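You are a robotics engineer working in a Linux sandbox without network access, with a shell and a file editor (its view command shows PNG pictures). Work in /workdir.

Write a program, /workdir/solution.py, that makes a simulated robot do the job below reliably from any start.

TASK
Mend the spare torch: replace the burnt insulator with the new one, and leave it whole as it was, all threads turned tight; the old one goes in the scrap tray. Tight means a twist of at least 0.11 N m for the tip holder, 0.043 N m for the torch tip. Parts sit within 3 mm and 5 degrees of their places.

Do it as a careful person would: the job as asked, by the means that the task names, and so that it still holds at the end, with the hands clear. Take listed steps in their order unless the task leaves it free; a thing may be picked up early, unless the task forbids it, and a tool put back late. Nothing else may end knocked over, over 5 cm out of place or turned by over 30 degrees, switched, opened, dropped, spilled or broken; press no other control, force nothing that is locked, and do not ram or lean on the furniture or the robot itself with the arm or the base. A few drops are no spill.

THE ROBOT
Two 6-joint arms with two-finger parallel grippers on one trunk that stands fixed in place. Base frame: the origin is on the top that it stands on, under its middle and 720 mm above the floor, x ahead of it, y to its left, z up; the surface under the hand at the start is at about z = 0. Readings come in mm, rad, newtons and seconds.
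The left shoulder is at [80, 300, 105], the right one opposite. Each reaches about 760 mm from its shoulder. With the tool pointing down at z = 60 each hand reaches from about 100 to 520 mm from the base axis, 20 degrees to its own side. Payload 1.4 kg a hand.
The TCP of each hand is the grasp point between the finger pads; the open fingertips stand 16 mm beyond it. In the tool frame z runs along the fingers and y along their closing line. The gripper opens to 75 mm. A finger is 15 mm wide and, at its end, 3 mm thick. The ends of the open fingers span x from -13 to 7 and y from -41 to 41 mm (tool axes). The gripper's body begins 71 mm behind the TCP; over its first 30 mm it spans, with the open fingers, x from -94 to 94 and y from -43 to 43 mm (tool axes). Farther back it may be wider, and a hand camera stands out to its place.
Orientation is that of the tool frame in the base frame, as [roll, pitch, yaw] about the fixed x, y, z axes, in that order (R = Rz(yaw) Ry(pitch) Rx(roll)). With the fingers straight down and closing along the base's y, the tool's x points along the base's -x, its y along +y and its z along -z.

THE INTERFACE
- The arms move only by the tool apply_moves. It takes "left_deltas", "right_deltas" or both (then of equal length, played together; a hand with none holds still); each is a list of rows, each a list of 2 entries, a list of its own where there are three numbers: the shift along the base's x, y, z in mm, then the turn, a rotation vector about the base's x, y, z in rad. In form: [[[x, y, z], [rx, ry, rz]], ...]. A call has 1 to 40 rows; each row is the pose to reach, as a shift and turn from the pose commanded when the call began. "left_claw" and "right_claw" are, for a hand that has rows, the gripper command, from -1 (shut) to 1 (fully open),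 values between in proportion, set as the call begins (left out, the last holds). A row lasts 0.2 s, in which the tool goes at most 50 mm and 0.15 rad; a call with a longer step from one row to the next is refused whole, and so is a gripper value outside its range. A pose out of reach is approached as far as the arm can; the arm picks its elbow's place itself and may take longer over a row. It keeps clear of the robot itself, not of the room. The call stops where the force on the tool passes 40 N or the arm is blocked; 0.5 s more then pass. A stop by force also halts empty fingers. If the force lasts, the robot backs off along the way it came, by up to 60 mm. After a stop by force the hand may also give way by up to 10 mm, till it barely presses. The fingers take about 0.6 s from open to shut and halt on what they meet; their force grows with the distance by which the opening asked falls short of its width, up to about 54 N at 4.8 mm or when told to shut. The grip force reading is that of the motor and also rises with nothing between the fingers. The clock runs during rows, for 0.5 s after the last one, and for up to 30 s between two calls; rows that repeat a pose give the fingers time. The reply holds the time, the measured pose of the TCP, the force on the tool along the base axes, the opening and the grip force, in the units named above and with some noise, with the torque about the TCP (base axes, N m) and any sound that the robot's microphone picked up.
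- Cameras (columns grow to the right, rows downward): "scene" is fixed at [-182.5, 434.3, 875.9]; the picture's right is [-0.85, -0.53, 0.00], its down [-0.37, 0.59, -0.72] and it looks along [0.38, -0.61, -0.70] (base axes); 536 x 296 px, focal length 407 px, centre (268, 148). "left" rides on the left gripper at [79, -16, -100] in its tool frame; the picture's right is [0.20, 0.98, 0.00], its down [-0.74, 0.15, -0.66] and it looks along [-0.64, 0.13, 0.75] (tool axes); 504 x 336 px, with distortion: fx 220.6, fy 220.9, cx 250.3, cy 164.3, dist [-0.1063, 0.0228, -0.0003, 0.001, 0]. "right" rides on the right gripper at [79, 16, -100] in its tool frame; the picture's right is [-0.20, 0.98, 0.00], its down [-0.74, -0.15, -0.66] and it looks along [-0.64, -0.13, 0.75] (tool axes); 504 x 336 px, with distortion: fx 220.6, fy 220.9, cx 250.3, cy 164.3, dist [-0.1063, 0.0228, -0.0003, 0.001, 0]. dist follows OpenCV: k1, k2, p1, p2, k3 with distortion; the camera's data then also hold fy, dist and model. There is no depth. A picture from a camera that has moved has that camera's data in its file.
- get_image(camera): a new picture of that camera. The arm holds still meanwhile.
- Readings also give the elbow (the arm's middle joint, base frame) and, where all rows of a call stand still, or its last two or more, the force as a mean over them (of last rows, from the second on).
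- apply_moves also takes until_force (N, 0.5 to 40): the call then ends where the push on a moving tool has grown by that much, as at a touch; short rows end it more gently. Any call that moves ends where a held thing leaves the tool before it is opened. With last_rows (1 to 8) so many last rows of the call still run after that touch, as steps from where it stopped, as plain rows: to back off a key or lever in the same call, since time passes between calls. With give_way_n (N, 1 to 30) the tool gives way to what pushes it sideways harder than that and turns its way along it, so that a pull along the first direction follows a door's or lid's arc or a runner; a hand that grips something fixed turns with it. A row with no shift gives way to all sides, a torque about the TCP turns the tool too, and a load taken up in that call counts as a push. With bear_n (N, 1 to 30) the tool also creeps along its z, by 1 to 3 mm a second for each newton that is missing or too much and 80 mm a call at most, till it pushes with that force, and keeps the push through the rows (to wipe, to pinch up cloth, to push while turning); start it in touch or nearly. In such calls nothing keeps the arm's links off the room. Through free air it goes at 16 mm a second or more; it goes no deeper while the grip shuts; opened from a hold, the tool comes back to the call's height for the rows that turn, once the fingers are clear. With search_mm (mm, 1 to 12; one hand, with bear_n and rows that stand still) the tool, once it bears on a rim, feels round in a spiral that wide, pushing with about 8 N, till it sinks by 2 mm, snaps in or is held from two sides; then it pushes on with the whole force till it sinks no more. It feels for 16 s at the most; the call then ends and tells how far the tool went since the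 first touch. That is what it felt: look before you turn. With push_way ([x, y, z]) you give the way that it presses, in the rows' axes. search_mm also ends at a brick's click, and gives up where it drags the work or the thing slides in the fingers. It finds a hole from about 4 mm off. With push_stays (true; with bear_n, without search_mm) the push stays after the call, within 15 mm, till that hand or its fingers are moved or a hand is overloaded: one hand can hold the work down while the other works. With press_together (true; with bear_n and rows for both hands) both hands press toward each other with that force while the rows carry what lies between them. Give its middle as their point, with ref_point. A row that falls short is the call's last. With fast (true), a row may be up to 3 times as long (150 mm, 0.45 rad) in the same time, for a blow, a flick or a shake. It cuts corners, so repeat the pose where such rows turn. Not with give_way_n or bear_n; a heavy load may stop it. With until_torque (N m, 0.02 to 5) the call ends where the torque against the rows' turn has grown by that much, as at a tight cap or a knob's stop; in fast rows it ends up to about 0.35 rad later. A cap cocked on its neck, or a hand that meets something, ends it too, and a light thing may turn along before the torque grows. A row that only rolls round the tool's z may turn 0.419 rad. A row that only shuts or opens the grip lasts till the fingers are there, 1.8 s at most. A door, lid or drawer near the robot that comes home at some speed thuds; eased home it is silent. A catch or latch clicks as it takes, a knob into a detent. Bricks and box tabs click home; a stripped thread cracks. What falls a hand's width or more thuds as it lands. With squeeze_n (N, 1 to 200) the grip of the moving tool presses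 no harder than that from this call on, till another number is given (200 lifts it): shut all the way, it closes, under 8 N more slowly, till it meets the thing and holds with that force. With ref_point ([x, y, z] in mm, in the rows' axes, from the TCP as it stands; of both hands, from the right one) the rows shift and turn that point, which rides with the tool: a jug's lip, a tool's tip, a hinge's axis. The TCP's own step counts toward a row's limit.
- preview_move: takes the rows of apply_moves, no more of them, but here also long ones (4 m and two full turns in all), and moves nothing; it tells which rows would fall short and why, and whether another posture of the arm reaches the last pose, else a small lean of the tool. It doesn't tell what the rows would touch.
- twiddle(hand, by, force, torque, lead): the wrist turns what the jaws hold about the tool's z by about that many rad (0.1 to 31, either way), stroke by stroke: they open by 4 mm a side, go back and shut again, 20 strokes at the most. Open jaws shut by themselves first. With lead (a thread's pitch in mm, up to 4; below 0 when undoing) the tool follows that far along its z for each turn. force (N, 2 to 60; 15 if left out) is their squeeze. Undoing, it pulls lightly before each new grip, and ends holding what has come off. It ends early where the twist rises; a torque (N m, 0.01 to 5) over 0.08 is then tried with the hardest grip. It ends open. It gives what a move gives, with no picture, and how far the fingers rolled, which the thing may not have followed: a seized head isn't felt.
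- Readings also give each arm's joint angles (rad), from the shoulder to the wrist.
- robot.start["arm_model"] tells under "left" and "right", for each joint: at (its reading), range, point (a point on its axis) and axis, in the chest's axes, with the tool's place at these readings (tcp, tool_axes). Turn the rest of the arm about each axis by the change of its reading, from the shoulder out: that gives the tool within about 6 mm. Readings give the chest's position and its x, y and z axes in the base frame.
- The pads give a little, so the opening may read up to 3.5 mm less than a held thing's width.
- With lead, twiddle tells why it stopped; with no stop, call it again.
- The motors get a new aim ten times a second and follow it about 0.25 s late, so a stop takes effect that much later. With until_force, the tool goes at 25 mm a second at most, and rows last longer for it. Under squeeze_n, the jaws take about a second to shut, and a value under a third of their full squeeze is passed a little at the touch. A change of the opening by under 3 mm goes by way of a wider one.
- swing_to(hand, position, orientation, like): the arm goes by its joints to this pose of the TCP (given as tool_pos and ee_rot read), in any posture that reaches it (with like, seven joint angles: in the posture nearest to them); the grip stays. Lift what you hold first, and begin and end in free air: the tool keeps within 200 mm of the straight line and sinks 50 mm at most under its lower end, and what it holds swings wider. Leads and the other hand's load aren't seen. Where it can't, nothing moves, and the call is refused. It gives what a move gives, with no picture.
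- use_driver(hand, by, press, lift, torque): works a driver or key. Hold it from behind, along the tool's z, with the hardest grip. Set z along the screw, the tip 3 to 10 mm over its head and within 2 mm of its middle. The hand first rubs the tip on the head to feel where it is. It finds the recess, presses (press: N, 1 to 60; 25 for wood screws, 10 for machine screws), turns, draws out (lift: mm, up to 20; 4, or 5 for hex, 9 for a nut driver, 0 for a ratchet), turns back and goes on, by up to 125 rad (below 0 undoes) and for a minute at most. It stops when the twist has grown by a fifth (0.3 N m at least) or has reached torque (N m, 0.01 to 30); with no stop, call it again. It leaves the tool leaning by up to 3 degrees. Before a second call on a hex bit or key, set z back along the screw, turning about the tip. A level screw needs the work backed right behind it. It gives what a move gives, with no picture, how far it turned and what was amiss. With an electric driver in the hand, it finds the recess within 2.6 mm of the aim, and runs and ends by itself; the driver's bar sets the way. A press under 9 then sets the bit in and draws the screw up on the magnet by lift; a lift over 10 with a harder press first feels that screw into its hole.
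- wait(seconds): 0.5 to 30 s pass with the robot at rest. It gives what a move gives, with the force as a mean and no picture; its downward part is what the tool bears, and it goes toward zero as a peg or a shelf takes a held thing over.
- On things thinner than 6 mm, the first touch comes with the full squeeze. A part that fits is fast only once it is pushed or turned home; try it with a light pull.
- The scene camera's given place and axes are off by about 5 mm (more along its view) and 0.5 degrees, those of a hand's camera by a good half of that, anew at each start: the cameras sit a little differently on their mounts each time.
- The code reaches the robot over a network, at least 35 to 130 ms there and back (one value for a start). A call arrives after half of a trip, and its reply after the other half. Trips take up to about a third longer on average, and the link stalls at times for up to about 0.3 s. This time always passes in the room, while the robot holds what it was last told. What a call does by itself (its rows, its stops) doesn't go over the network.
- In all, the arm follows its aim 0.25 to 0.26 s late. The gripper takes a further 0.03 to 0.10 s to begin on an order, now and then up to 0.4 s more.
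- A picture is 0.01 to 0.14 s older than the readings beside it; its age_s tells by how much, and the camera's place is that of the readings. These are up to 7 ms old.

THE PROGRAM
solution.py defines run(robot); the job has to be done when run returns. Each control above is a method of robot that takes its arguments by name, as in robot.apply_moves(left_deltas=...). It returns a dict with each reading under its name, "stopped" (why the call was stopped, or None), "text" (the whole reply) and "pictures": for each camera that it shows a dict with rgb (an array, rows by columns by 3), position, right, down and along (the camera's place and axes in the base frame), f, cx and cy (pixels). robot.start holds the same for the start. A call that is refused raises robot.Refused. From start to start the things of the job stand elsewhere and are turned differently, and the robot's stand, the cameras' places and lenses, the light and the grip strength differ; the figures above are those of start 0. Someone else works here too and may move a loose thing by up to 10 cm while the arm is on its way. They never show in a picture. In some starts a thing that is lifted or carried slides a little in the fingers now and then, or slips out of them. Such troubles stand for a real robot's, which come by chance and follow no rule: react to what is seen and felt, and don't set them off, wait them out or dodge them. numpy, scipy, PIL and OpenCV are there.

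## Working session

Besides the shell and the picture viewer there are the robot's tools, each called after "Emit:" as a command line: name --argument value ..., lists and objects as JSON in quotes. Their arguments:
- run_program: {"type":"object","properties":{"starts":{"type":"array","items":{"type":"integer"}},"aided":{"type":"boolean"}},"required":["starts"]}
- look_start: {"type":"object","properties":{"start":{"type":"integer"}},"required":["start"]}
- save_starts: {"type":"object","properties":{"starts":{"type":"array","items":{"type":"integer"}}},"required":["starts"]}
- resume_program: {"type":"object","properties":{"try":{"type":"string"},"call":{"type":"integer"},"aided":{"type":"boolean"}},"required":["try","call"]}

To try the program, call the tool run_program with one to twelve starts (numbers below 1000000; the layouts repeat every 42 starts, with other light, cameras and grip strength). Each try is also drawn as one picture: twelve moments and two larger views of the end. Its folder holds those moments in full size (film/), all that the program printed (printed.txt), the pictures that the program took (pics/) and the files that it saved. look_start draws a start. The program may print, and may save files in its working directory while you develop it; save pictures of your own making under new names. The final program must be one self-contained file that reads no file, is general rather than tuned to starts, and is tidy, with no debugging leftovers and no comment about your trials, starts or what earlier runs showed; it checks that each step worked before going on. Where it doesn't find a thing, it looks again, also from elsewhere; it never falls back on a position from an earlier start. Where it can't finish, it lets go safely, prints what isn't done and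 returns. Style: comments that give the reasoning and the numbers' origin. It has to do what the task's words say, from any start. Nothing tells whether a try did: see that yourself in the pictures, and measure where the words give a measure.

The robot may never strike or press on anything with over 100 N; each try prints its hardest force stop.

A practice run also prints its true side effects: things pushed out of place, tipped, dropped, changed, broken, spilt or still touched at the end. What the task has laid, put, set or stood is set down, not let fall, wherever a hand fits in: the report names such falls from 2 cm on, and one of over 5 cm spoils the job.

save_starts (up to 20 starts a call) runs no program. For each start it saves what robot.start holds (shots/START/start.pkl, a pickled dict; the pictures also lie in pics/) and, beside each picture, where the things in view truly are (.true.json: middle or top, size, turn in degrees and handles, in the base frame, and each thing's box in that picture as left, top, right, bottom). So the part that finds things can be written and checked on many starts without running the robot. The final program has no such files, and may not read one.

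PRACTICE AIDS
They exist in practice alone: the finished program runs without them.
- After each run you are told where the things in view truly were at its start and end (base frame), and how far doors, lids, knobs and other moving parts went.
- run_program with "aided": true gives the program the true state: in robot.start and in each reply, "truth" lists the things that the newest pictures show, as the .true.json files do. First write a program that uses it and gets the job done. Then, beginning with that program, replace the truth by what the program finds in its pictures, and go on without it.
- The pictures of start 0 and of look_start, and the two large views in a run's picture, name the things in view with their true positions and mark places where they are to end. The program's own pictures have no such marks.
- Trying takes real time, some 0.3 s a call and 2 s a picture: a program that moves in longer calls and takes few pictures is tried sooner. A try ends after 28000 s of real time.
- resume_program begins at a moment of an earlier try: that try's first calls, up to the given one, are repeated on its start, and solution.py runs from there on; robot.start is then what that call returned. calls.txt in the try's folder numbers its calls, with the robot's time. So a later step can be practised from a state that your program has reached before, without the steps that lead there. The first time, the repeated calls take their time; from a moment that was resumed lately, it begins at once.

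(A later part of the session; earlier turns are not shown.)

```bash
cd /workdir; sed -n 1,370p src/f_job.py
```

```text
# -------------------------------------------------------------------------------------- the job

Plan = namedtuple('Plan', 'score hand hold yaw')

YAW_STEP = 0.13
LEANS = np.arange(0, 0.61, 0.1)
SPARE_OPENING = 16.0        # the fingers pass a part 8 mm off on either side


def level(place, height=0.0):
    """A pose set upright at a height."""
    return pose([*place[:2, 3], height]) @ spin(np.arctan2(place[1, 0], place[0, 0]))


def holding(part, lean):
    """Pose of an upright part in the tool frame, when the fingers take it leaning so much."""
    axes = pointing_down(0, lean)
    return inv(pose(part.pinch * UP - axes @ PINCH_POINT, axes))


def tool_for(place, yaw, hold):
    """The tool pose that has a held part upright at a place, with the hand turned to a yaw."""
    return pose(place[:3, 3]) @ spin(yaw) @ inv(hold)


class Job:
    # Bearing and roll of the hand for each picture of a sweep over the bench.  The rolled ones put
    # the camera far to the side, to see behind things.
    SWEEPS = (((-0.5, 0), (0.05, 0), (0.0, 1.0), (0.6, 0), (1.45, -0.9), (1.15, 0)),
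              ((0.85, 0), (0.5, 0.9), (0.3, 0), (1.0, -0.8), (1.45, 0)))

    def __init__(self, robot):
        self.hands = Hand(robot, 'right'), Hand(robot, 'left')
        self.hand = self.hands[0]       # the one at work; the other is stowed
        self.nozzle, self.holder, self.diffuser, self.burnt, self.new = parts = torch_parts()
        self.tip = torch_tip()
        self.bench = Bench(parts, [hand.shoulder for hand in self.hands])

    # Looking.

    def hidden(self, view):
        """What of the hand and its load is in the camera's way."""
        hand = self.hand
        load = [carry(view.tool @ hand.hold, hand.part.corners)] if hand.part else []
        return view.fingers() + load

    def calibrate_camera(self):
        """The camera sits some mm off its given place: find where, from the fingertips in sight."""
        view, shape = self.hand.look(), gripper_shape(self.hand.opening)
        offsets = grid(1.5, 9, 9, 9) @ view.camera[:3, :3].T
        rough = view.search(shape, [view.tool], offsets, [])
        fit = view.fit(shape, rough, rough, [5, 5, 5, 0, 0, 0], [], (3, 2, 2, 1.5, 1.5, 1.5))
        note('mount', (inv(fit.pose) @ view.camera)[:3, 3], fit.share, fit.count)  #DEV
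        if fit.share > 0.7:
            self.hand.mount = inv(fit.pose) @ view.camera
        return fit.share > 0.7

    def find_plate(self, view):
        """Fit of the torch's base plate anywhere in a picture."""
        shape = TORCH_BASE + [(lathe((15, 50), (15, 138)), NO_EDGE)]
        best = Fit(None, 0, 0)
        for middle in view.patches(GREEN, 8, 3000, 25000):
            turns = [pose(middle) @ spin(yaw) for yaw in np.arange(0, np.pi, np.pi / 24)]
            rough = view.search(shape, turns, grid(3, 33, 33), view.fingers())
            fit = view.fit(shape, rough, rough, [8, 8, 8, .07, .07, .07], view.fingers(),
                           (8, 6, 5, 4, 3, 2, 2, 1.5, 1.5))
            note('  plate?', middle, fit.pose[:3, 3], fit.share, fit.count)  #DEV
            if fit.count > 150 and fit.share > max(best.share, 0.65):   # the leaflet's are smaller
                best = fit
        return best

    def observe(self, carve=True):
        """Take a picture, and learn from it where the hand is and what room there is."""
        hand, bench = self.hand, self.bench
        view = hand.look()
        if hand.sightings:
            hidden, about = self.hidden(view) + bench.bodies(), pose(view.tool[:3, 3])
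            fit = view.fit(TORCH_BASE, bench.torch, about, [2, 2, 2, .012, .012, .012], hidden)
            if fit.share < 0.65 and fit.count > 120:
                rough = view.search(TORCH_BASE, [bench.torch], grid(2, 16, 16, 4), hidden)
                fit = view.fit(TORCH_BASE, rough, about, [5, 5, 5, .03, .03, .03], hidden,
                               (6, 4, 3, 2, 1.5, 1.5))
        else:
            fit = self.find_plate(view)
            if fit.pose is not None and bench.torch is None:
                bench.torch = level(fit.pose)
                for part in self.nozzle, self.holder, self.diffuser, self.burnt:
                    part.place = bench.seat(part.seat)
            elif fit.pose is not None and fit.pose[:3, 0] @ bench.torch[:3, 0] < 0:
                fit = fit._replace(pose=fit.pose @ spin(np.pi))     # it looks alike both ways
        view.anchored = fit.share > 0.65 and fit.count > 120
        if view.anchored:
            before = view.tool  #DEV
            view.tool = bench.torch @ inv(fit.pose) @ view.tool
            hand.sighted(view.tool)
            note('  seen', gap(before, view.tool) * [1, 1, 1, 57, 57, 57], fit.share, fit.count, 'at', view.tool[:3, 3] - bench.torch[:3, 3])  #DEV
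        else:  #DEV
            note('  seen no plate', fit.share, fit.count)  #DEV
        if carve:
            bench.carve(view)
        return view

    def spot_tray(self, view):
        hidden = self.hidden(view) + self.bench.bodies()
        for middle in view.patches(YELLOW, 14, 2500, 40000):
            turns = [pose(middle) @ spin(yaw) for yaw in np.arange(0, np.pi, np.pi / 18)]
            rough = view.search(TRAY, turns, grid(4, 44, 44), hidden)
            fit = view.fit(TRAY, rough, rough, [6, 6, 2, 0, 0, .15], hidden, (6, 4, 3, 2.5, 2.5))
            note('tray?', fit.pose[:3, 3] - self.bench.torch[:3, 3], fit.share, fit.count)  #DEV
            if fit.share > 0.5 and fit.count > 50:
                self.bench.tray = level(fit.pose)
                self.bench.forget(carry(self.bench.tray, TRAY[0][0]))
                return True
        return False

    def stands_alone(self, view, part, place):
        """Whether the bench or the tray shows round a part; the leaflet's pictures fail this."""
        points, normals, _ = view.outline(part.shape[:1], place)
        ground = view.bench | view.colours[YELLOW]
        return view.sample(ground, view.project(points) + 4 * normals).mean() > 0.3

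    def locate(self, view, part, near, reach):
        """Look for a part standing within reach of a place, and note where it is."""
        hidden = self.hidden(view) + self.bench.bodies(but=part)
        rough = view.search(part.shape, [near], grid(1.5, reach, reach), hidden)
        fit = view.fit(part.shape, rough, rough, [3, 3, 0, 0, 0, 0], hidden, (3, 2, 1.5, 1.5))
        note('  locate', part.name, fit.pose[:3, 3] - self.bench.torch[:3, 3], fit.share, fit.count)  #DEV
        if fit.share < 0.55 or fit.count < 15 or not self.stands_alone(view, part, fit.pose):
            return False
        part.place = fit.pose
        self.bench.forget(carry(part.place, part.corners))
        return True

    def spot(self, view, part):
        """Look for a part anywhere in a picture."""
        if part is self.new:
            return any(self.locate(view, part, pose(middle), 12)
                       for middle in view.patches(RED, 8, 100, 1800))
        return False

    def lookout(self, bearing, roll=0.0):
        """Hold the hand high and close to its shoulder, its camera looking out over the bench.

        Angles count toward the other arm.  So near the shoulder the hand is clear of everything.
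        """
        hand = self.hand
        bearing, roll = hand.inward * bearing, hand.inward * roll
        place = hand.shoulder + turn(bearing * UP) @ [150, 0, 190]
        hand.follow([hand.joints_near(pose(place, pointing_down(bearing + roll)))])

    def draw_in(self):
        """Bring the hand back to its shoulder, over whatever is in the way."""
        hand = self.hand
        bearing = np.clip(hand.bearing(hand.pose[:3, 3]), -1.2, 1.2)
        if hand.sightings:
            self.travel(pose(hand.shoulder + turn(bearing * UP) @ [150, 0, 160],
                             pointing_down(bearing)))
        self.lookout(hand.inward * bearing)

    def stow(self):
        self.draw_in()
        self.lookout(-0.6)

    def sweep(self, lookouts):
        """Pictures of the bench.  They are placed last, when the arm's errors are best known."""
        hand, views = self.hand, []
        for bearing, roll in lookouts:
            self.lookout(bearing, roll)
            views.append((self.observe(carve=False), hand.joints))
        if not hand.sightings:
            return []
        for view, joints in views:
            if not view.anchored:
                view.tool = hand.pose_at(joints)
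            self.bench.carve(view)
        self.bench.forget(carry(self.bench.torch, TORCH_BASE[0][0]))
        return [view for view, _ in views[::-1]]

    def use(self, hand):
        """Change hands.  At its first use a hand learns its friction and its camera's place."""
        if hand is not self.hand:
            self.stow()
            self.hand = hand
        if not hand.awake:
            hand.measure_friction()
            note('lag', hand.side, hand.lag * 1000)  #DEV
            for bearing in (-0.6, -1.0, -0.2, 0.4):
                self.lookout(bearing)
                hand.awake = self.calibrate_camera()
                if hand.awake:
                    return
            raise Trouble(f'the {hand.side} camera does not show the fingertips')

    def look_round(self):
        """Pictures from ever more places, with both hands, for as long as they are asked for."""
        for hand in sorted(self.hands, key=lambda hand: hand is not self.hand):
            self.use(hand)
            self.draw_in()
            hand.open_to(FULLY_OPEN)
            for lookouts in self.SWEEPS:
                yield from self.sweep(lookouts)

    def find(self, part):
        if not any(self.spot(view, part) for view in self.look_round()):
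            raise Trouble(f'the {part.name} was not found')

    def find_tray(self):
        if not any(self.spot_tray(view) for view in self.look_round()):
            raise Trouble('the scrap tray was not found')

    def survey(self):
        """Find the torch, the tray and the new insulator."""
        for self.hand in self.hands[::-1]:
            self.stow()
        for view in self.look_round():
            if self.bench.tray is None:
                self.spot_tray(view)
            if self.new.place is None:
                self.spot(view, self.new)
            if self.bench.tray is not None and self.new.place is not None:
                return
        raise Trouble('the torch, the scrap tray or the new insulator was not found')

    def check_hold(self, view):
        """Make sure that the part is still in the fingers, and see how it sits in them."""
        hand, part = self.hand, self.hand.part
        if not hand.grips(part):
            raise Trouble(f'the {part.name} slipped out of the fingers')
        # Between the pads it can only slide along them and turn about their closing line.
        hidden, about = view.fingers(), view.tool @ pose(PINCH_POINT)
        place = view.tool @ hand.first_hold
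        fit = view.fit(part.shape, place, about, [1, 0, .7, 0, .015, 0], hidden)
        tilted = [about @ pose(rotation=turn([0, tilt, 0])) @ inv(about) @ place
                  for tilt in np.arange(-0.24, 0.25, 0.06)]
        rough = view.search(part.shape, tilted, grid(1, 6, 0, 12) @ view.tool[:3, :3].T, hidden)
        slid = view.fit(part.shape, rough, about, [2, 0, 2, 0, .05, 0], hidden, (3, 2, 1.5, 1.5))
        note('  held', part.name, gap(hand.first_hold, inv(view.tool) @ fit.pose)[[0, 2, 4]] * [1, 1, 57], fit.share, fit.count, '| slid', gap(hand.first_hold, inv(view.tool) @ slid.pose)[[0, 2, 4]] * [1, 1, 57], slid.share, slid.count, 'opening', hand.opening)  #DEV
        if slid.share > max(fit.share + 0.25, 0.6):
            note('  SLID')  #DEV
            hand.hold = hand.first_hold = inv(view.tool) @ slid.pose
        elif fit.share > 0.5:
            hand.hold = inv(view.tool) @ fit.pose

    def height_on_torch(self, view, part):
        """Height of a part's foot on the torch."""
        hidden = self.hidden(view)
        rough = view.search(part.shape, [self.bench.seat(part.seat + 4)], grid(1, 0, 0, 6), hidden)
        fit = view.fit(part.shape, rough, rough, [.4, .4, 3, 0, 0, 0], hidden, (3, 2, 1.5, 1.5))
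        note('  height', part.name, fit.pose[:3, 3] - self.bench.torch[:3, 3], fit.share, fit.count)  #DEV
        return fit.pose[2, 3]

    # Planning.

    def nearest_hand(self, place):
        return min(self.hands, key=lambda hand: norm(place[:3, 3] - hand.shoulder))

    def room(self, part, place):
        """The room for handling a part at a place.  What it sits on there is not in the way."""
        bench, without = self.bench, [part]
        if bench.on_torch(place):
            without += ['stem'] + [other for other in bench.parts if bench.on_torch(other.place)]
        return Room(bench.relief(without))

    def rise(self, part, place):
        """How far a part must go straight up from a place to come clear."""
        if not self.bench.on_torch(place):
            return 30.0
        top = self.holder.seat + self.holder.height if part is self.nozzle else STEM_TOP
        return max(top + 4 - place[2, 3], 0)

    def yaws(self, hand, part, hold, place, room):
        """Yaws at which a hand can have a part at a place and rise from it, with their merit."""
        points, rise, found = gripper_points(part.width + SPARE_OPENING), self.rise(part, place), []
        for swing in YAW_STEP * np.arange(-17, 18):
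            yaw = hand.bearing(place[:3, 3]) + swing
            low = tool_for(place, yaw, hold)
            clearance = min(room.clearance(carry(raised(low, height), points))
                            for height in (0, rise / 2, rise))
            if clearance and all(hand.joints_for(raised(low, height), 0.05) is not None
                                 for height in (0, rise)):
                found.append((clearance - 4 * abs(swing), yaw))
        return found

    def plan(self, part, goal, hands, leans=LEANS):
        """The best way to take a part so that it can also be put at a goal; None if there is none.

        Merit is mm of clearance, less something for a twisted or leaning wrist or a change of hands.
        """
        ends = [(place, self.room(part, place)) for place in (part.place, goal)]
        best = None
        for hand in hands:
            for lean in leans:
                cost = 20 * lean + 5 * (hand is not self.hand)
                if best and best.score >= max(Room.MARGINS) - cost:
                    break
                hold = holding(part, lean)
                there = self.yaws(hand, part, hold, *ends[0])
                back = there and self.yaws(hand, part, hold, *ends[1])
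                if back:
                    score = min(max(there)[0], max(back)[0]) - cost
                    if not best or score > best.score:
                        best = Plan(score, hand, hold, max(there)[1])
        note('plan', part.name, best and (best.hand.side, round(best.score, 1), 'lean', round(np.arctan2(best.hold[0, 2], -best.hold[2, 2]), 2), 'swing', round(best.yaw - best.hand.bearing(part.place[:3, 3]), 2)).__repr__())  #DEV
        return best

    def stroke(self, part):
        """The least and the greatest yaw for turning a part on the torch.

        They are whole sixths of a turn apart, so that each new grip meets the hexagon's flats.
        """
        place = self.bench.seat(part.seat)
        free = [yaw for _, yaw in self.yaws(self.hand, part, holding(part, 0), place,
                                            self.room(part, place))]
        run = max(np.split(free, np.flatnonzero(np.diff(free) > 1.5 * YAW_STEP) + 1), key=len)
        sixths = min((len(run) - 1) * YAW_STEP // (np.pi / 3), 4)
        if sixths < 1:
            raise Trouble(f'there is no room to turn the {part.name}')
        note('stroke', sixths * 60, run.mean() - self.hand.bearing(place[:3, 3]))  #DEV
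        return run.mean() - sixths * np.pi / 6, run.mean() + sixths * np.pi / 6

    def parking_place(self, part, hands):
        """A bare spot in easy reach of these hands, well away from all else, to stand a part on."""
        bench = self.bench
        relief = bench.relief(without=[part])
        to_any, to_tall = (Bench.CELL * cv2.distanceTransform((relief <= height).astype(np.uint8),
                                                              cv2.DIST_L2, 5) for height in (0, 35))
        to_parts = np.min([bench.distance(corners.mean(0)) for corners in bench.bodies(but=part)], 0)
        score = (np.minimum(to_any, 55) + np.minimum(to_tall, 125) + np.minimum(to_parts, 125)
                 - 0.15 * bench.distance(bench.torch[:3, 3]))
        score[to_any < 30] = -np.inf
        for hand in hands:      # nearer, the camera meets the arm; farther, the hand cannot rise
            radius = bench.distance(hand.shoulder)
            score -= 2 * np.maximum(radius - 330, 0)
            score[(radius < 205) | (radius > 420)] = -np.inf
        if score.max() == -np.inf:
            raise Trouble(f'there is no room to stand the {part.name}')
        spot = np.unravel_index(score.argmax(), score.shape)
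        note('park', part.name, bench.cells[spot], to_any[spot], to_tall[spot], to_parts[spot])  #DEV
        return pose([*bench.cells[spot], 0])

    # Handling.

    def travel(self, target):
        """Go up, across and down to a pose, as low as there is room for."""
        hand = self.hand
        here, points = hand.pose, gripper_points(hand.opening)
        if hand.part:
            points = np.vstack([points, carry(hand.hold, hand.part.corners[::4])])
        # Keep over the low things everywhere, since someone may have moved them.
        room, best = Room(np.maximum(self.bench.relief(), 30)), (0, None, None)
        for height in np.r_[0, np.arange(min(here[2, 3], target[2, 3]) + 10, 235, 15)]:
            ends = [raised(end, max(height - end[2, 3], 0)) for end in (here, target)]
            try:
                first, last = (hand.joints_near(end) for end in ends)
            except Trouble:
                break
            count = int(np.abs(last - first).max() / 0.06) + 1
            across = [first + (last - first) * i / count for i in range(count + 1)]
            clearance = min(room.clearance(carry(hand.pose_at(joints), points)) for joints in across)
            if clearance > best[0]:
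                best = clearance, ends, across
            if clearance >= 9:
                break
        clearance, ends, across = best
        if not clearance:
            raise Trouble(f'the {hand.side} hand has no free way to {target[:3, 3].round()}')
        note('travel', target[:3, 3] - self.bench.torch[:3, 3], 'clear', clearance, 'at', ends[0][2, 3], ends[1][2, 3])  #DEV
        up = hand.line(here, ends[0], 20) + across[:1] * 2
        hand.follow(up + across + across[-1:] * 2 + hand.line(ends[1], target, 20))
```

```bash
cd /workdir; sed -n 370,700p src/f_job.py; cat src/z_dev.py build.py my/pr.sh my/rp.py
```

```text
    def hover(self, part, low):
        """The pose over a grip at which the fingertips are above all that stands there."""
        floor = STEM_TOP if self.bench.on_torch(part.place) else 30
        return raised(low, max(carry(part.place, part.corners)[:, 2].max(), floor) + 28 - low[2, 3])

    def line_up(self, part, yaw, hold):
        """Bring the open fingers round a part, looking again until they are right."""
        hand = self.hand
        for _ in range(6):
            hand.go(tool_for(part.place, yaw, hold))
            view = self.observe()
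            if not self.bench.on_torch(part.place) and not self.locate(view, part, part.place, 6):
                break
            error = gap(hand.pose, tool_for(part.place, yaw, hold))
            note('  off by', error * [1, 1, 1, 57, 57, 57])  #DEV
            if norm(error[:2]) < 2 and abs(error[2]) < 1.5 and norm(error[3:5]) < 0.02:
                return view
        raise Trouble(f'the fingers could not be set round the {part.name}')

    def reach_round(self, part, yaw, hold):
        """Go over a part, make sure that it is still there, and lower the open fingers round it."""
        hand, planned = self.hand, part.place
        hand.open_to(part.width + SPARE_OPENING)
        self.travel(self.hover(part, tool_for(planned, yaw, hold)))
        view = self.observe()
        if not self.bench.on_torch(planned):
            if not self.locate(view, part, planned, 15):
                part.place, part.last_at = None, planned[:3, 3]
                self.spot(view, part)
            if part.place is None or norm(gap(planned, part.place)[:2]) > 10:
                raise Trouble(f'the {part.name} is not where it was')
        hand.go(self.hover(part, tool_for(part.place, yaw, hold)), within=3, tries=1)
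        return self.line_up(part, yaw, hold)

    def pinch(self, part, yaw):
        """Shut the fingers on a part.  Returns its pose in the tool frame."""
        hand = self.hand
        hand.shut(part.squeeze)
        hand.relax()
        note('  shut', hand.opening, hand.reply[hand.side + '_grasp_force'])  #DEV
        if not hand.grips(part):
            raise Trouble(f'the fingers did not get hold of the {part.name}')
        # The pads centre the part between them.
        hold = inv(hand.pose) @ pose(part.place[:3, 3]) @ spin(yaw)
        lean = np.arctan2(-hold[0, 2], -hold[2, 2])
        return pose(hold[:3, 3] * [1, 0, 1], pointing_down(0, lean).T)

    def lift(self, part, hold):
        """Raise a pinched part clear of where it stood."""
        hand = self.hand
        clear = part.place[2, 3] + self.rise(part, part.place) + 4
        hand.part, hand.hold, hand.first_hold, part.place = part, hold, hold, None
        hand.follow(hand.line(hand.pose, raised(hand.pose, clear - self.foot()[2]), 5))
        self.check_hold(self.observe())

    def foot(self):
        """Where the foot of the held part is."""
        return (self.hand.pose @ self.hand.hold)[:3, 3]

    def get_ready(self, hand):
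        """Change to a hand, and have it learn from the torch where it truly is."""
        self.use(hand)
        if not hand.sightings and not any(self.sweep(lookouts) for lookouts in self.SWEEPS):
            raise Trouble(f'the {hand.side} camera does not show the torch')

    def take(self, part, plan):
        note('TAKE', part.name)  #DEV
        self.get_ready(plan.hand)
        self.reach_round(part, plan.yaw, plan.hold)
        self.lift(part, self.pinch(part, plan.yaw))

    def fetch(self, part, goal, hands, leans=LEANS):
        """Take a part, held so that it can be put at a goal; if need be by way of a better spot."""
        if part.place is None:
            self.find(part)
        plan = self.plan(part, goal, hands, leans)
        for hand in [] if plan else self.hands:
            spot = self.parking_place(part, {hand, self.nearest_hand(goal)})
            relay = self.plan(part, spot, [hand])
            if relay:
                self.take(part, relay)
                self.set_down(spot)
                plan = self.plan(part, goal, hands, leans)
                break
        if not plan:
            raise Trouble(f'neither hand has a way to move the {part.name}')
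        self.take(part, plan)

    def bring(self, place, yaw=None):
        """Carry the held part to just over a place.  Returns the hand's yaw and a picture there."""
        hand, part = self.hand, self.hand.part
        if yaw is None:
            yaws = self.yaws(hand, part, hand.hold, place, self.room(part, place))
            if not yaws:
                raise Trouble(f'the {hand.side} hand has no way to put the {part.name} down')
            yaw = max(yaws)[1]
        self.travel(tool_for(raised(place, self.rise(part, place) + 8), yaw, hand.hold))
        view = self.observe()
        self.check_hold(view)
        return yaw, view

    def lower(self, place, yaw):
        """Aim the held part 5 mm below a place: the touch is certain, and the arm presses 4 N."""
        hand = self.hand
        hand.follow(hand.line(hand.pose, tool_for(raised(place, -5), yaw, hand.hold), 2.5),
                    free=False)
        note('  lowered', self.foot() - place[:3, 3], hand.reply[hand.side + '_contact_force'], hand.reply[hand.side + '_moment'])  #DEV
        return self.foot()[2] - place[2, 3]

    def let_go(self, part):
        """Open the fingers and raise them over the part."""
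        hand = self.hand
        hand.relax()
        hand.part = None
        hand.open_to(part.width + SPARE_OPENING)
        hand.go(self.hover(part, hand.pose), tries=1)

    def set_down(self, place, yaw=None):
        """Stand the held part at a place; with a yaw, it has been brought there already."""
        hand, part = self.hand, self.hand.part
        note('SET DOWN', part.name)  #DEV
        if yaw is None:
            yaw, _ = self.bring(place)
        if self.lower(place, yaw) > 5:
            self.bench.block(place[:3, 3])
            raise Trouble(f'something is in the way of setting the {part.name} down')
        part.place = pose([*self.foot()[:2], place[2, 3]])
        self.let_go(part)
        if not self.locate(self.observe(), part, part.place, 6):
            part.place, part.last_at = None, place[:3, 3]
            raise Trouble(f'the {part.name} does not stand where it was set down')

    def centre(self, height, yaw):
        """Hold the part over the torch's axis, looking again until it is within 1 mm of it."""
        hand, place = self.hand, self.bench.seat(height)
        for _ in range(5):
            hand.go(tool_for(place, yaw, hand.hold), within=1.0, tries=2)
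            self.check_hold(self.observe())
            note('  off by', gap(hand.pose, tool_for(place, yaw, hand.hold)) * [1, 1, 1, 57, 57, 57])  #DEV
            if norm(self.foot()[:2] - place[:2, 3]) < 1:
                break

    def put_on(self, seat, yaw=None):
        """Slip the held part over the torch's stem, down to a height, and press it there lightly."""
        hand, part, place = self.hand, self.hand.part, self.bench.seat(seat)
        note('PUT ON', part.name)  #DEV
        yaw, _ = self.bring(place, yaw)
        top = seat + self.rise(part, place)
        if top > part.rim + 5:
            self.centre(top, yaw)
        for _ in range(5):
            self.centre(part.rim + 4, yaw)
            self.lower(self.bench.seat(max(part.rim - 5, seat)), yaw)
            if self.foot()[2] < part.rim - 2:
                return self.lower(place, yaw) if seat < part.rim - 5 else self.foot()[2] - seat
        raise Trouble(f'the {part.name} does not go onto the torch')

    def arc(self, angle, climb=0.0, step=0.11):
        """Joint angles that turn the hand about the torch's axis."""
        axis, here, count = self.bench.seat(0), self.hand.pose, int(abs(angle) / step) + 1
        return [self.hand.joints_near(raised(axis @ spin(angle * i / count) @ inv(axis) @ here,
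                                             climb * i / count)) for i in range(1, count + 1)]

    def wind_back(self, part, yaw):
        """Let go of a part on the torch, turn the hand to a yaw and line it up there."""
        hand = self.hand
        hand.relax()
        hand.open_to(part.width + SPARE_OPENING)
        bearing = hand.bearing(self.bench.torch[:3, 3])
        swing = np.arctan2(-hand.pose[0, 1], hand.pose[1, 1]) - bearing
        hand.follow(self.arc(yaw - bearing - ((swing + np.pi) % (2 * np.pi) - np.pi)))
        return self.line_up(part, yaw, holding(part, 0))

    def unscrew(self):
        """Turn the tip holder stroke by stroke, until a light pull takes it off its stud."""
        hand, part = self.hand, self.holder
        first, last = self.stroke(part)
        lead = PITCH * (last - first) / (2 * np.pi)
        view = self.reach_round(part, first, holding(part, 0))
        for _ in range(int(2 * (THREAD_START - part.seat) / lead)):
            part.place = self.bench.seat(self.height_on_torch(view, part))
            hold, before = self.pinch(part, first), hand.pose[2, 3]
            # Aiming 3 mm high pulls with 2 N as it turns; the 6 mm after that are the test.
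            path = self.arc(last - first, lead + 3)
            end = hand.pose_at(path[-1])
            hand.follow(path + hand.line(end, raised(end, 6), 3), free=False)
            note('  turned', hand.opening, hand.reply[hand.side + '_moment'], hand.reply[hand.side + '_contact_force'], 'rose', hand.pose[2, 3] - before)  #DEV
            if hand.pose[2, 3] - before > lead + 4.5:
                return self.lift(part, hold)
            view = self.wind_back(part, first)
        raise Trouble('the tip holder does not come off')

    def twist(self, part, angle, torque, step):
        """Turn a pinched part clockwise, bearing on it lightly.  Returns whether it took the torque."""
        hand = self.hand
        path = self.arc(-angle, -PITCH * angle / (2 * np.pi) - 3, step)
        before = hand.pose  #DEV
        stopped = hand.follow(path, free=False, until_torque=torque)
        note('  twisted', gap(before, hand.pose) * [1, 1, 1, 57, 57, 57], hand.opening, hand.reply[hand.side + '_moment'], hand.reply[hand.side + '_contact_force'], stopped)  #DEV
        return stopped is not None

    # The steps.  Each can be begun again after a mishap.

    def lay_aside(self, part):
        hand = self.nearest_hand(self.bench.torch)
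        if part.place is None:
            self.find(part)
        if self.bench.on_torch(part.place):
            self.get_ready(hand)
            if part is self.holder:
                self.unscrew()
            else:
                self.fetch(part, self.parking_place(part, [hand]), [hand])
            self.set_down(self.parking_place(part, [self.hand]))

    def scrap(self):
        bench = self.bench
        self.fetch(self.burnt, raised(bench.tray, TRAY_FLOOR), self.hands)
        planned = bench.tray
        yaw, view = self.bring(raised(planned, TRAY_FLOOR))
        if not self.spot_tray(view):
            bench.tray = None
        if bench.tray is None or norm(gap(planned, bench.tray)[:2]) > 12:
            raise Trouble('the scrap tray is not where it was')
        self.set_down(raised(planned, TRAY_FLOOR), yaw)

    def fit_ring(self, part):
        self.fetch(part, self.bench.seat(part.seat), self.hands)
        if self.put_on(part.seat) > 3:
            raise Trouble(f'the {part.name} does not go down to its seat')
        part.place = self.bench.seat(part.seat)
        self.let_go(part)
        self.height_on_torch(self.observe(), part)

    def fit_holder(self):
        part, bench = self.holder, self.bench
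        self.fetch(part, bench.seat(THREAD_START), [self.nearest_hand(bench.torch)], leans=[0])
        first, last = self.stroke(part)
        self.put_on(THREAD_START, last)
        part.place, self.hand.part = bench.seat(THREAD_START), None
        self.hand.relax()
        for _ in range(int(2 * (THREAD_START - part.seat) / PITCH * 2 * np.pi / (last - first))):
            stopped = self.twist(part, last - first, 0.25, 0.11)
            part.place = bench.seat(self.height_on_torch(self.wind_back(part, last), part))
            self.pinch(part, last)
            if stopped and part.place[2, 3] < part.seat + 1 and self.twist(part, 0.5, 0.25, 0.03):
                part.place = bench.seat(part.seat)
                return self.let_go(part)
        raise Trouble('the tip holder does not turn tight')

    def try_tip(self):
        part = self.tip
        part.place = self.bench.seat(part.seat)
        first, last = self.stroke(part)
        yaw = (first + last) / 2 + np.pi / 6
        self.reach_round(part, yaw, holding(part, 0))
        for _ in range(12):
            self.pinch(part, yaw)
            if self.twist(part, np.pi / 3, 0.1, 0.03):
                return self.let_go(part)
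            self.wind_back(part, yaw)
        raise Trouble('the torch tip does not turn tight')

    def fit_nozzle(self):
        part, bench = self.nozzle, self.bench
        self.fetch(part, bench.seat(part.seat), [self.nearest_hand(bench.torch)])
        hand = self.hand
        self.put_on(part.seat)
        for force in 14, 5, 5:
            hand.press(force)
            note('  pressed', self.foot() - bench.torch[:3, 3], hand.reply[hand.side + '_contact_force'], hand.reply[hand.side + '_moment'])  #DEV
            if 'snap' in hand.reply['text']:
                break
        else:
            raise Trouble('the nozzle does not snap on')
        part.place = bench.seat(part.seat)
        self.let_go(part)
        self.height_on_torch(self.observe(), part)

    def steps(self):
        return [('finding the things', self.survey),
                ('taking the nozzle off', lambda: self.lay_aside(self.nozzle)),
                ('taking the tip holder off', lambda: self.lay_aside(self.holder)),
                ('taking the gas diffuser off', lambda: self.lay_aside(self.diffuser)),
                ('scrapping the burnt insulator', self.scrap),
                ('fitting the new insulator', lambda: self.fit_ring(self.new)),
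                ('fitting the gas diffuser', lambda: self.fit_ring(self.diffuser)),
                ('screwing the tip holder tight', self.fit_holder),
                ('making sure that the tip is tight', self.try_tip),
                ('fitting the nozzle', self.fit_nozzle),
                ('clearing the hands', self.stow)]

    def recover(self):
        """After a mishap: get the hand empty and up."""
        hand, part = self.hand, self.hand.part
        if part and not hand.grips(part):
            part.last_at, hand.part = self.foot(), None
        hand.relax()
        if not hand.part:
            hand.open_to(45)
        hand.go(raised(hand.pose, max(170 - hand.pose[2, 3], 0)), tries=1)
        self.observe()  #DEV
        if hand.part:
            self.set_down(self.parking_place(part, [hand]))


def run(robot):
    job = Job(robot)
    steps = job.steps()
    first = resume(job)  #DEV
    for index, (name, step) in enumerate(steps):
        if index < first: continue  #DEV
        checkpoint(job, index, name)  #DEV
        for _ in range(3):
            try:
                step()
                break
            except Trouble as trouble:
                print(f'Trouble in {name}: {trouble}.')
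                job.recover()
        else:
            print('Not done:', ', '.join(name for name, _ in steps[index:]))
            return
    print('The torch is mended.')


# ---- development harness
import pickle, traceback, os, json, copy, time
np.set_printoptions(linewidth=200, precision=2, suppress=True)
DEV = None
def note(*a):
    print(f'[{len(DEV.log):4d}]', *[f'{x:.2f}' if isinstance(x, (float, np.floating)) else (np.array(x) if isinstance(x, tuple) else x) for x in a], flush=True)
def extra(r):
    return [l for l in r['text'].split('\n') if not l.startswith(('left_', 'right_', 'chest', 'clock', 'truth')) and 'allow a turn' not in l]
def pack(r):
    r = dict(r)
    if r.get('pictures'):
        r['pictures'] = {k: {**p, 'rgb': cv2.imencode('.png', np.asarray(p['rgb']))[1]} for k, p in r['pictures'].items()}
    return r
def unpack(r):
    r = dict(r)
    if r.get('pictures'):
        r['pictures'] = {k: {**p, 'rgb': cv2.imdecode(p['rgb'], 1)} for k, p in r['pictures'].items()}
    return r
class EndOfLog(BaseException): pass
def checkpoint(job, index, name):
    note('STEP', index, name, 'cpu', time.process_time())
    parts = list(job.bench.parts)
    hands = [{k: (parts.index(v) if isinstance(v, Part) else v) for k, v in h.__dict__.items() if k not in ('robot', 'chain', 'reply')} for h in job.hands]
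    DEV.states[index] = copy.deepcopy(dict(call=len(DEV.log), hands=hands, hand=job.hands.index(job.hand), parts=[{k: getattr(p, k) for k in ('place', 'last_at')} for p in parts],
        bench={k: v for k, v in job.bench.__dict__.items() if k not in ('parts', 'cells')}))
def resume(job):
    if DEV.step is None: return 0
    s = copy.deepcopy(DEV.states[DEV.step])
    for h, d in zip(job.hands, s['hands']):
        h.__dict__.update(d); h.part = None if h.part is None else job.bench.parts[h.part]
    job.hand = job.hands[s['hand']]
    for p, d in zip(job.bench.parts, s['parts']): p.__dict__.update(d)
    job.bench.__dict__.update(s['bench'])
    return DEV.step
class Dev:
    """replay = (folder, step, calls): state from that step's checkpoint, logged replies up to that call, then the robot"""
    def __init__(s, robot, replay=None):
        s._r = robot; s.log = []; s.old = []; s.states = {}; s.step = None
        s.Refused = robot.Refused if robot else type('Refused', (Exception,), {})
        if replay:
            start, old, s.states = pickle.load(open(f'/workdir/{replay[0]}/log.pkl', 'rb'))
            s.step = replay[1]; first = s.states[s.step]['call']
            s.start, s.old, s.log = unpack(start), old[:max(replay[2], first)], old[:first]
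        else: s.start = robot.start
    def __getattr__(s, n):
        def g(**k):
            if len(s.log) < len(s.old):
                name, _, r = s.old[len(s.log)]
                if name != n: raise EndOfLog(f'replay differs at {len(s.log)}: {name} / {n}')
                r = unpack(r)
            elif s._r is None: raise EndOfLog('end of log')
            else: r = getattr(s._r, n)(**k)
            s.log.append((n, k, pack(r)))
            if n == 'get_image' and r.get('truth'):
                print('         truth', '; '.join(f"{t['name']} {t['centre']}" + (f" tilt {t['tilt']}" if t.get('tilt') else '') for t in r['truth'] if 'centre' in t and t['name'] not in ('leaflet',)))
            if 'heard' in r.get('text', ''): print(f'[{len(s.log):4d}]', [l for l in extra(r) if 'heard' in l])
            return r
        return g
_run = run
def run(robot, replay=None):
    global DEV
    DEV = Dev(robot, replay or REPLAY)
    try: _run(DEV)
    except EndOfLog as e: print(e)
    except Exception: print(traceback.format_exc())
    finally:
        if robot: pickle.dump((pack(DEV.start), DEV.log, DEV.states), open('log.pkl', 'wb'))
import sys,glob,re,pickle
# build.py final [out] | dev [run folder, step [, calls]] | off
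mode=sys.argv[1]
src=''.join(open(f).read() for f in sorted(glob.glob('/workdir/src/[a-y]_*.py')))
if mode=='final':
    src=''.join(l for l in src.splitlines(True) if not l.rstrip().endswith('#DEV'))
    out=sys.argv[2] if len(sys.argv)>2 else '/workdir/solution.py'
else:
    replay=None
    if len(sys.argv)>3:
        replay=(sys.argv[2],int(sys.argv[3]),int(sys.argv[4]) if len(sys.argv)>4 else 0)
        print('resume at call',max(replay[2],pickle.load(open(replay[0]+'/log.pkl','rb'))[2][replay[1]]['call']))
    src+=open('/workdir/src/z_dev.py').read()+'REPLAY = %r\n'%(replay,)
    open('/workdir/my/devsol.py','w').write(src)
    out='/workdir/solution.py' if mode=='dev' else None
if out: open(out,'w').write(src)
compile(src,'s','exec'); print(len(src.splitlines()),'lines')
#!/bin/bash
grep -vE "^ +truth|  seen|  go |plate\?" runs/$1/printed.txt | sed 's/np.float64//g' | cut -c1-${2:-200}
"""offline replay: from rp import *; job=replay('runs/014_start5',22)"""
import sys,io,contextlib; sys.path.insert(0,'/workdir/my')
import devsol
from devsol import *
VIEWS={}
def replay(folder,step=0,n=10**6,quiet=True):
    jobs=[]; init=Job.__init__; look=Hand.look
    def i2(s,r): init(s,r); jobs.append(s)
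    def l2(s):
        v=look(s); VIEWS[len(devsol.DEV.log)]=v
        for k in sorted(VIEWS)[:-40]: del VIEWS[k]
        return v
    Job.__init__=i2; Hand.look=l2; VIEWS.clear()
    with contextlib.redirect_stdout(io.StringIO()) if quiet else contextlib.nullcontext(): devsol.run(None,(folder,step,n))
    Job.__init__=init; Hand.look=look
    return jobs[0]
def relief(job,pts=None):
    im=cv2.applyColorMap(np.clip(np.sqrt(job.bench.relief())*13,0,255).astype(np.uint8),cv2.COLORMAP_TURBO)
    if pts is not None:
        c=np.rint((pts[:,:2]-Bench.CORNER)/Bench.CELL).astype(int); im[np.clip(c[:,0],0,239),np.clip(c[:,1],0,379)]=255
    return im[::-1,::-1].repeat(2,0).repeat(2,1)
def shot(v,box=None,sc=4,label='',which=None,gain=1.0):
    im=np.clip(v.image*gain,0,255).astype(np.uint8)[...,::-1]
    D=v.drawn if which is None else [v.drawn[i] for i in which]
    if box is None: box=(190,60,400,260)
    x0,y0,x1,y1=box; im=cv2.resize(im[y0:y1,x0:x1],None,fx=sc,fy=sc,interpolation=cv2.INTER_CUBIC)
    for uv,met in D:
        for p,m in zip(uv,met):
            q=((p-[x0,y0]+.5)*sc).astype(int); cv2.circle(im,(int(q[0]),int(q[1])),1 if sc>3 else 0,(0,255,0) if m else (0,0,255),-1)
    im=im[::-1,::-1].copy(); cv2.putText(im,str(label),(4,16),0,.55,(0,255,255)); return im
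def tile(ims,cols,out='/workdir/my/m.png'):
    h=max(i.shape[0] for i in ims); w=max(i.shape[1] for i in ims)
    ims=[cv2.copyMakeBorder(np.ascontiguousarray(i),0,h-i.shape[0],0,w-i.shape[1],0) for i in ims]
    while len(ims)%cols: ims.append(ims[0]*0)
    cv2.imwrite(out,np.vstack([np.hstack(ims[i:i+cols]) for i in range(0,len(ims),cols)]))
if __name__=='__main__':
    replay(sys.argv[1],int(sys.argv[2]),int(sys.argv[3]) if len(sys.argv)>3 else 10**6,quiet=False)
```

```bash
cd /workdir; ls runs | tail -8; my/pr.sh 020_start5 | tail -30; python build.py dev runs/020_start5 4
```

```text
015_start5
016_start5
017_start5
018_start5
019_start5
020_start0
020_start5
020_start9
[ 155]   shut 19.80 22.60
[ 157]   held burnt insulator [-0.84  0.92 -0.07] 0.67 89 | slid [-2.38  2.75 -1.42] 0.72 90 opening 19.80
[ 157] travel [-28.63 162.64  63.26] clear 9 at 133.26 133.26
[ 159]   held burnt insulator [-0.79  0.89  0.06] 0.62 89 | slid [-2.64  3.08 -1.45] 0.64 90 opening 19.80
[ 159] tray? [-25.85 163.52   1.67] 0.66 332
[ 159] SET DOWN burnt insulator
[ 160]   lowered [1.99 0.84 0.63] [-1.1, -0.2, 6.1] [-0.01, 0.02, -0.02]
Traceback (most recent call last):
  File "solution.py", line 1479, in run
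    try: _run(DEV)
         ~~~~^^^^^
  File "solution.py", line 1406, in run
    step()
    ~~~~^^
  File "solution.py", line 1315, in scrap
    self.set_down(raised(planned, TRAY_FLOOR), yaw)
    ~~~~~~~~~~~~~^^^^^^^^^^^^^^^^^^^^^^^^^^^^^^^^^^
  File "solution.py", line 1219, in set_down
    if not self.locate(self.observe(), part, part.place, 6):
                       ~~~~~~~~~~~~^^
  File "solution.py", line 798, in observe
    fit = view.fit(TORCH_BASE, bench.torch, about, [2, 2, 2, .012, .012, .012], hidden)
  File "solution.py", line 336, in fit
    points, normals, keys = self.outline(shape, fitted)
                            ~~~~~~~~~~~~^^^^^^^^^^^^^^^
  File "solution.py", line 284, in outline
    back = ((ends[side] - along) / lengths[side])[:, None]
             ~~~~^^^^^^
IndexError: index 40 is out of bounds for axis 0 with size 40

resume at call 147
1484 lines
```

Emit:
resume_program --try "runs/020_start5" --call 147 --aided true

```text
start 5: the program ran to its end; ended at 641 s after 191 calls; force stops 0; side effects: none; picture: runs/021_start5/film.png
truly, at the start (base frame, mm): new insulator middle [125.0, -48.0, 6.0], turned 66.0 degrees; torch nozzle middle [215.0, -55.0, 94.0], turned -90.0 degrees; scrap tray top [195.0, 105.0, 4.0], turned -56.0 degrees; scrap tray middle [195.0, 105.0, 14.0], turned -56.0 degrees; leaflet middle [483.0, 3.0, 133.0], turned -75.0 degrees
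truly, at the end (base frame, mm): gas diffuser middle [231.0, -390.0, 9.0], turned -167.0 degrees; torch nozzle middle [323.0, -278.0, 44.0], turned -143.0 degrees; scrap tray middle [195.0, 105.0, 14.0], turned -56.0 degrees
0]
[ 323]   seen [-1.05  0.73 -0.03  0.05 -0.03  0.29] 1.00 342 at [ -0.18   1.8  114.91]
[ 323]   held gas diffuser [ 0.33 -0.54 -0.35] 0.53 92 | slid [ 4.96 10.22 -8.2 ] 0.44 120 opening 19.80
[ 323]   off by [ 0.97 -0.51  0.53  0.12 -0.24 -0.04]
      go [ 1.  -0.5  0.5] -> [-0.7  0.4  0.6  0.3  0.1  0.2]
      go [-0.7  0.4  0.6] -> [ 0.2 -1.   0.6 -0.1 -0.1  0. ]
         truth new insulator [215.0, -55.0, 68.0]; gas diffuser [215.0, -56.0, 105.0] tilt 1; tip holder [307.0, -136.0, 11.0]; torch tip [307.0, -136.0, 31.0]; torch nozzle [323.0, -278.0, 44.0]; burnt insulator [198.0, 108.0, 10.0]; scrap tray [195.0, 105.0, 14.0]
[ 326]   seen [ 0.58 -0.6  -0.2  -0.12 -0.16 -0.19] 1.00 340 at [  1.18   1.64 114.63]
[ 326]   held gas diffuser [ 0.27 -0.42 -0.24] 0.51 92 | slid [ 3.99 14.18 -4.89] 0.39 119 opening 19.80
[ 326]   off by [-0.45 -0.44  0.93  0.14 -0.03  0.21]
[ 327]   lowered [-0.92 -1.09  2.76] [1.5, 2.3, 7.4] [0.01, 0.04, -0.02]
[ 328]   lowered [-1.13 -0.91 13.88] [1.4, 1.0, 16.0] [0.04, 0.01, 0.01]
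Trouble in fitting the gas diffuser: the gas diffuser does not go down to its seat.
      go [ 0.   0.  60.9] -> [-0.7  0.7  9.2 -0.8  0.6  0. ]
         truth new insulator [215.0, -55.0, 68.0]; gas diffuser [214.0, -57.0, 151.0] tilt 3; tip holder [307.0, -136.0, 11.0]; torch tip [307.0, -136.0, 31.0]; torch nozzle [323.0, -278.0, 44.0]; burnt insulator [198.0, 108.0, 10.0]; scrap tray [195.0, 105.0, 14.0]
[ 331]   seen [-1.23  0.34 -0.36  0.3  -0.09  0.17] 1.00 317 at [ -0.45  -1.01 160.47]
[ 331] park gas diffuser [ 243. -393.] 128.33 128.33 144.79
[ 331] SET DOWN gas diffuser
[ 331] travel [  36.83 -335.29   58.56] clear 15 at 160.47 98.56
         truth new insulator [215.0, -55.0, 68.0]; gas diffuser [231.0, -390.0, 53.0] tilt 1; torch nozzle [323.0, -278.0, 44.0]; scrap tray [195.0, 105.0, 14.0]
[ 333]   seen no plate 0.00 0
[ 333]   held gas diffuser [ 0.3  -0.37 -0.29] 0.70 92 | slid [ 0.4 -0.6 -0.6] 0.69 91 opening 19.80
[ 334]   lowered [-1.69 -1.98 -0.04] [1.0, -0.3, 6.5] [-0.04, 0.05, 0.01]
      go [ 0.   0.  36.7] -> [ 2.8  0.9 -0.5 -0.3 -0.6  0.2]
         truth new insulator [215.0, -55.0, 68.0]; gas diffuser [231.0, -390.0, 9.0]; torch nozzle [323.0, -278.0, 44.0]; scrap tray [195.0, 105.0, 14.0]
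[ 338]   seen no plate 0.00 0
[ 338]   locate gas diffuser [  32.25 -336.78    0.  ] 0.98 115
Not done: fitting the gas diffuser, screwing the tip holder tight, making sure that the tip is tight, fitting the nozzle, clearing the hands
```

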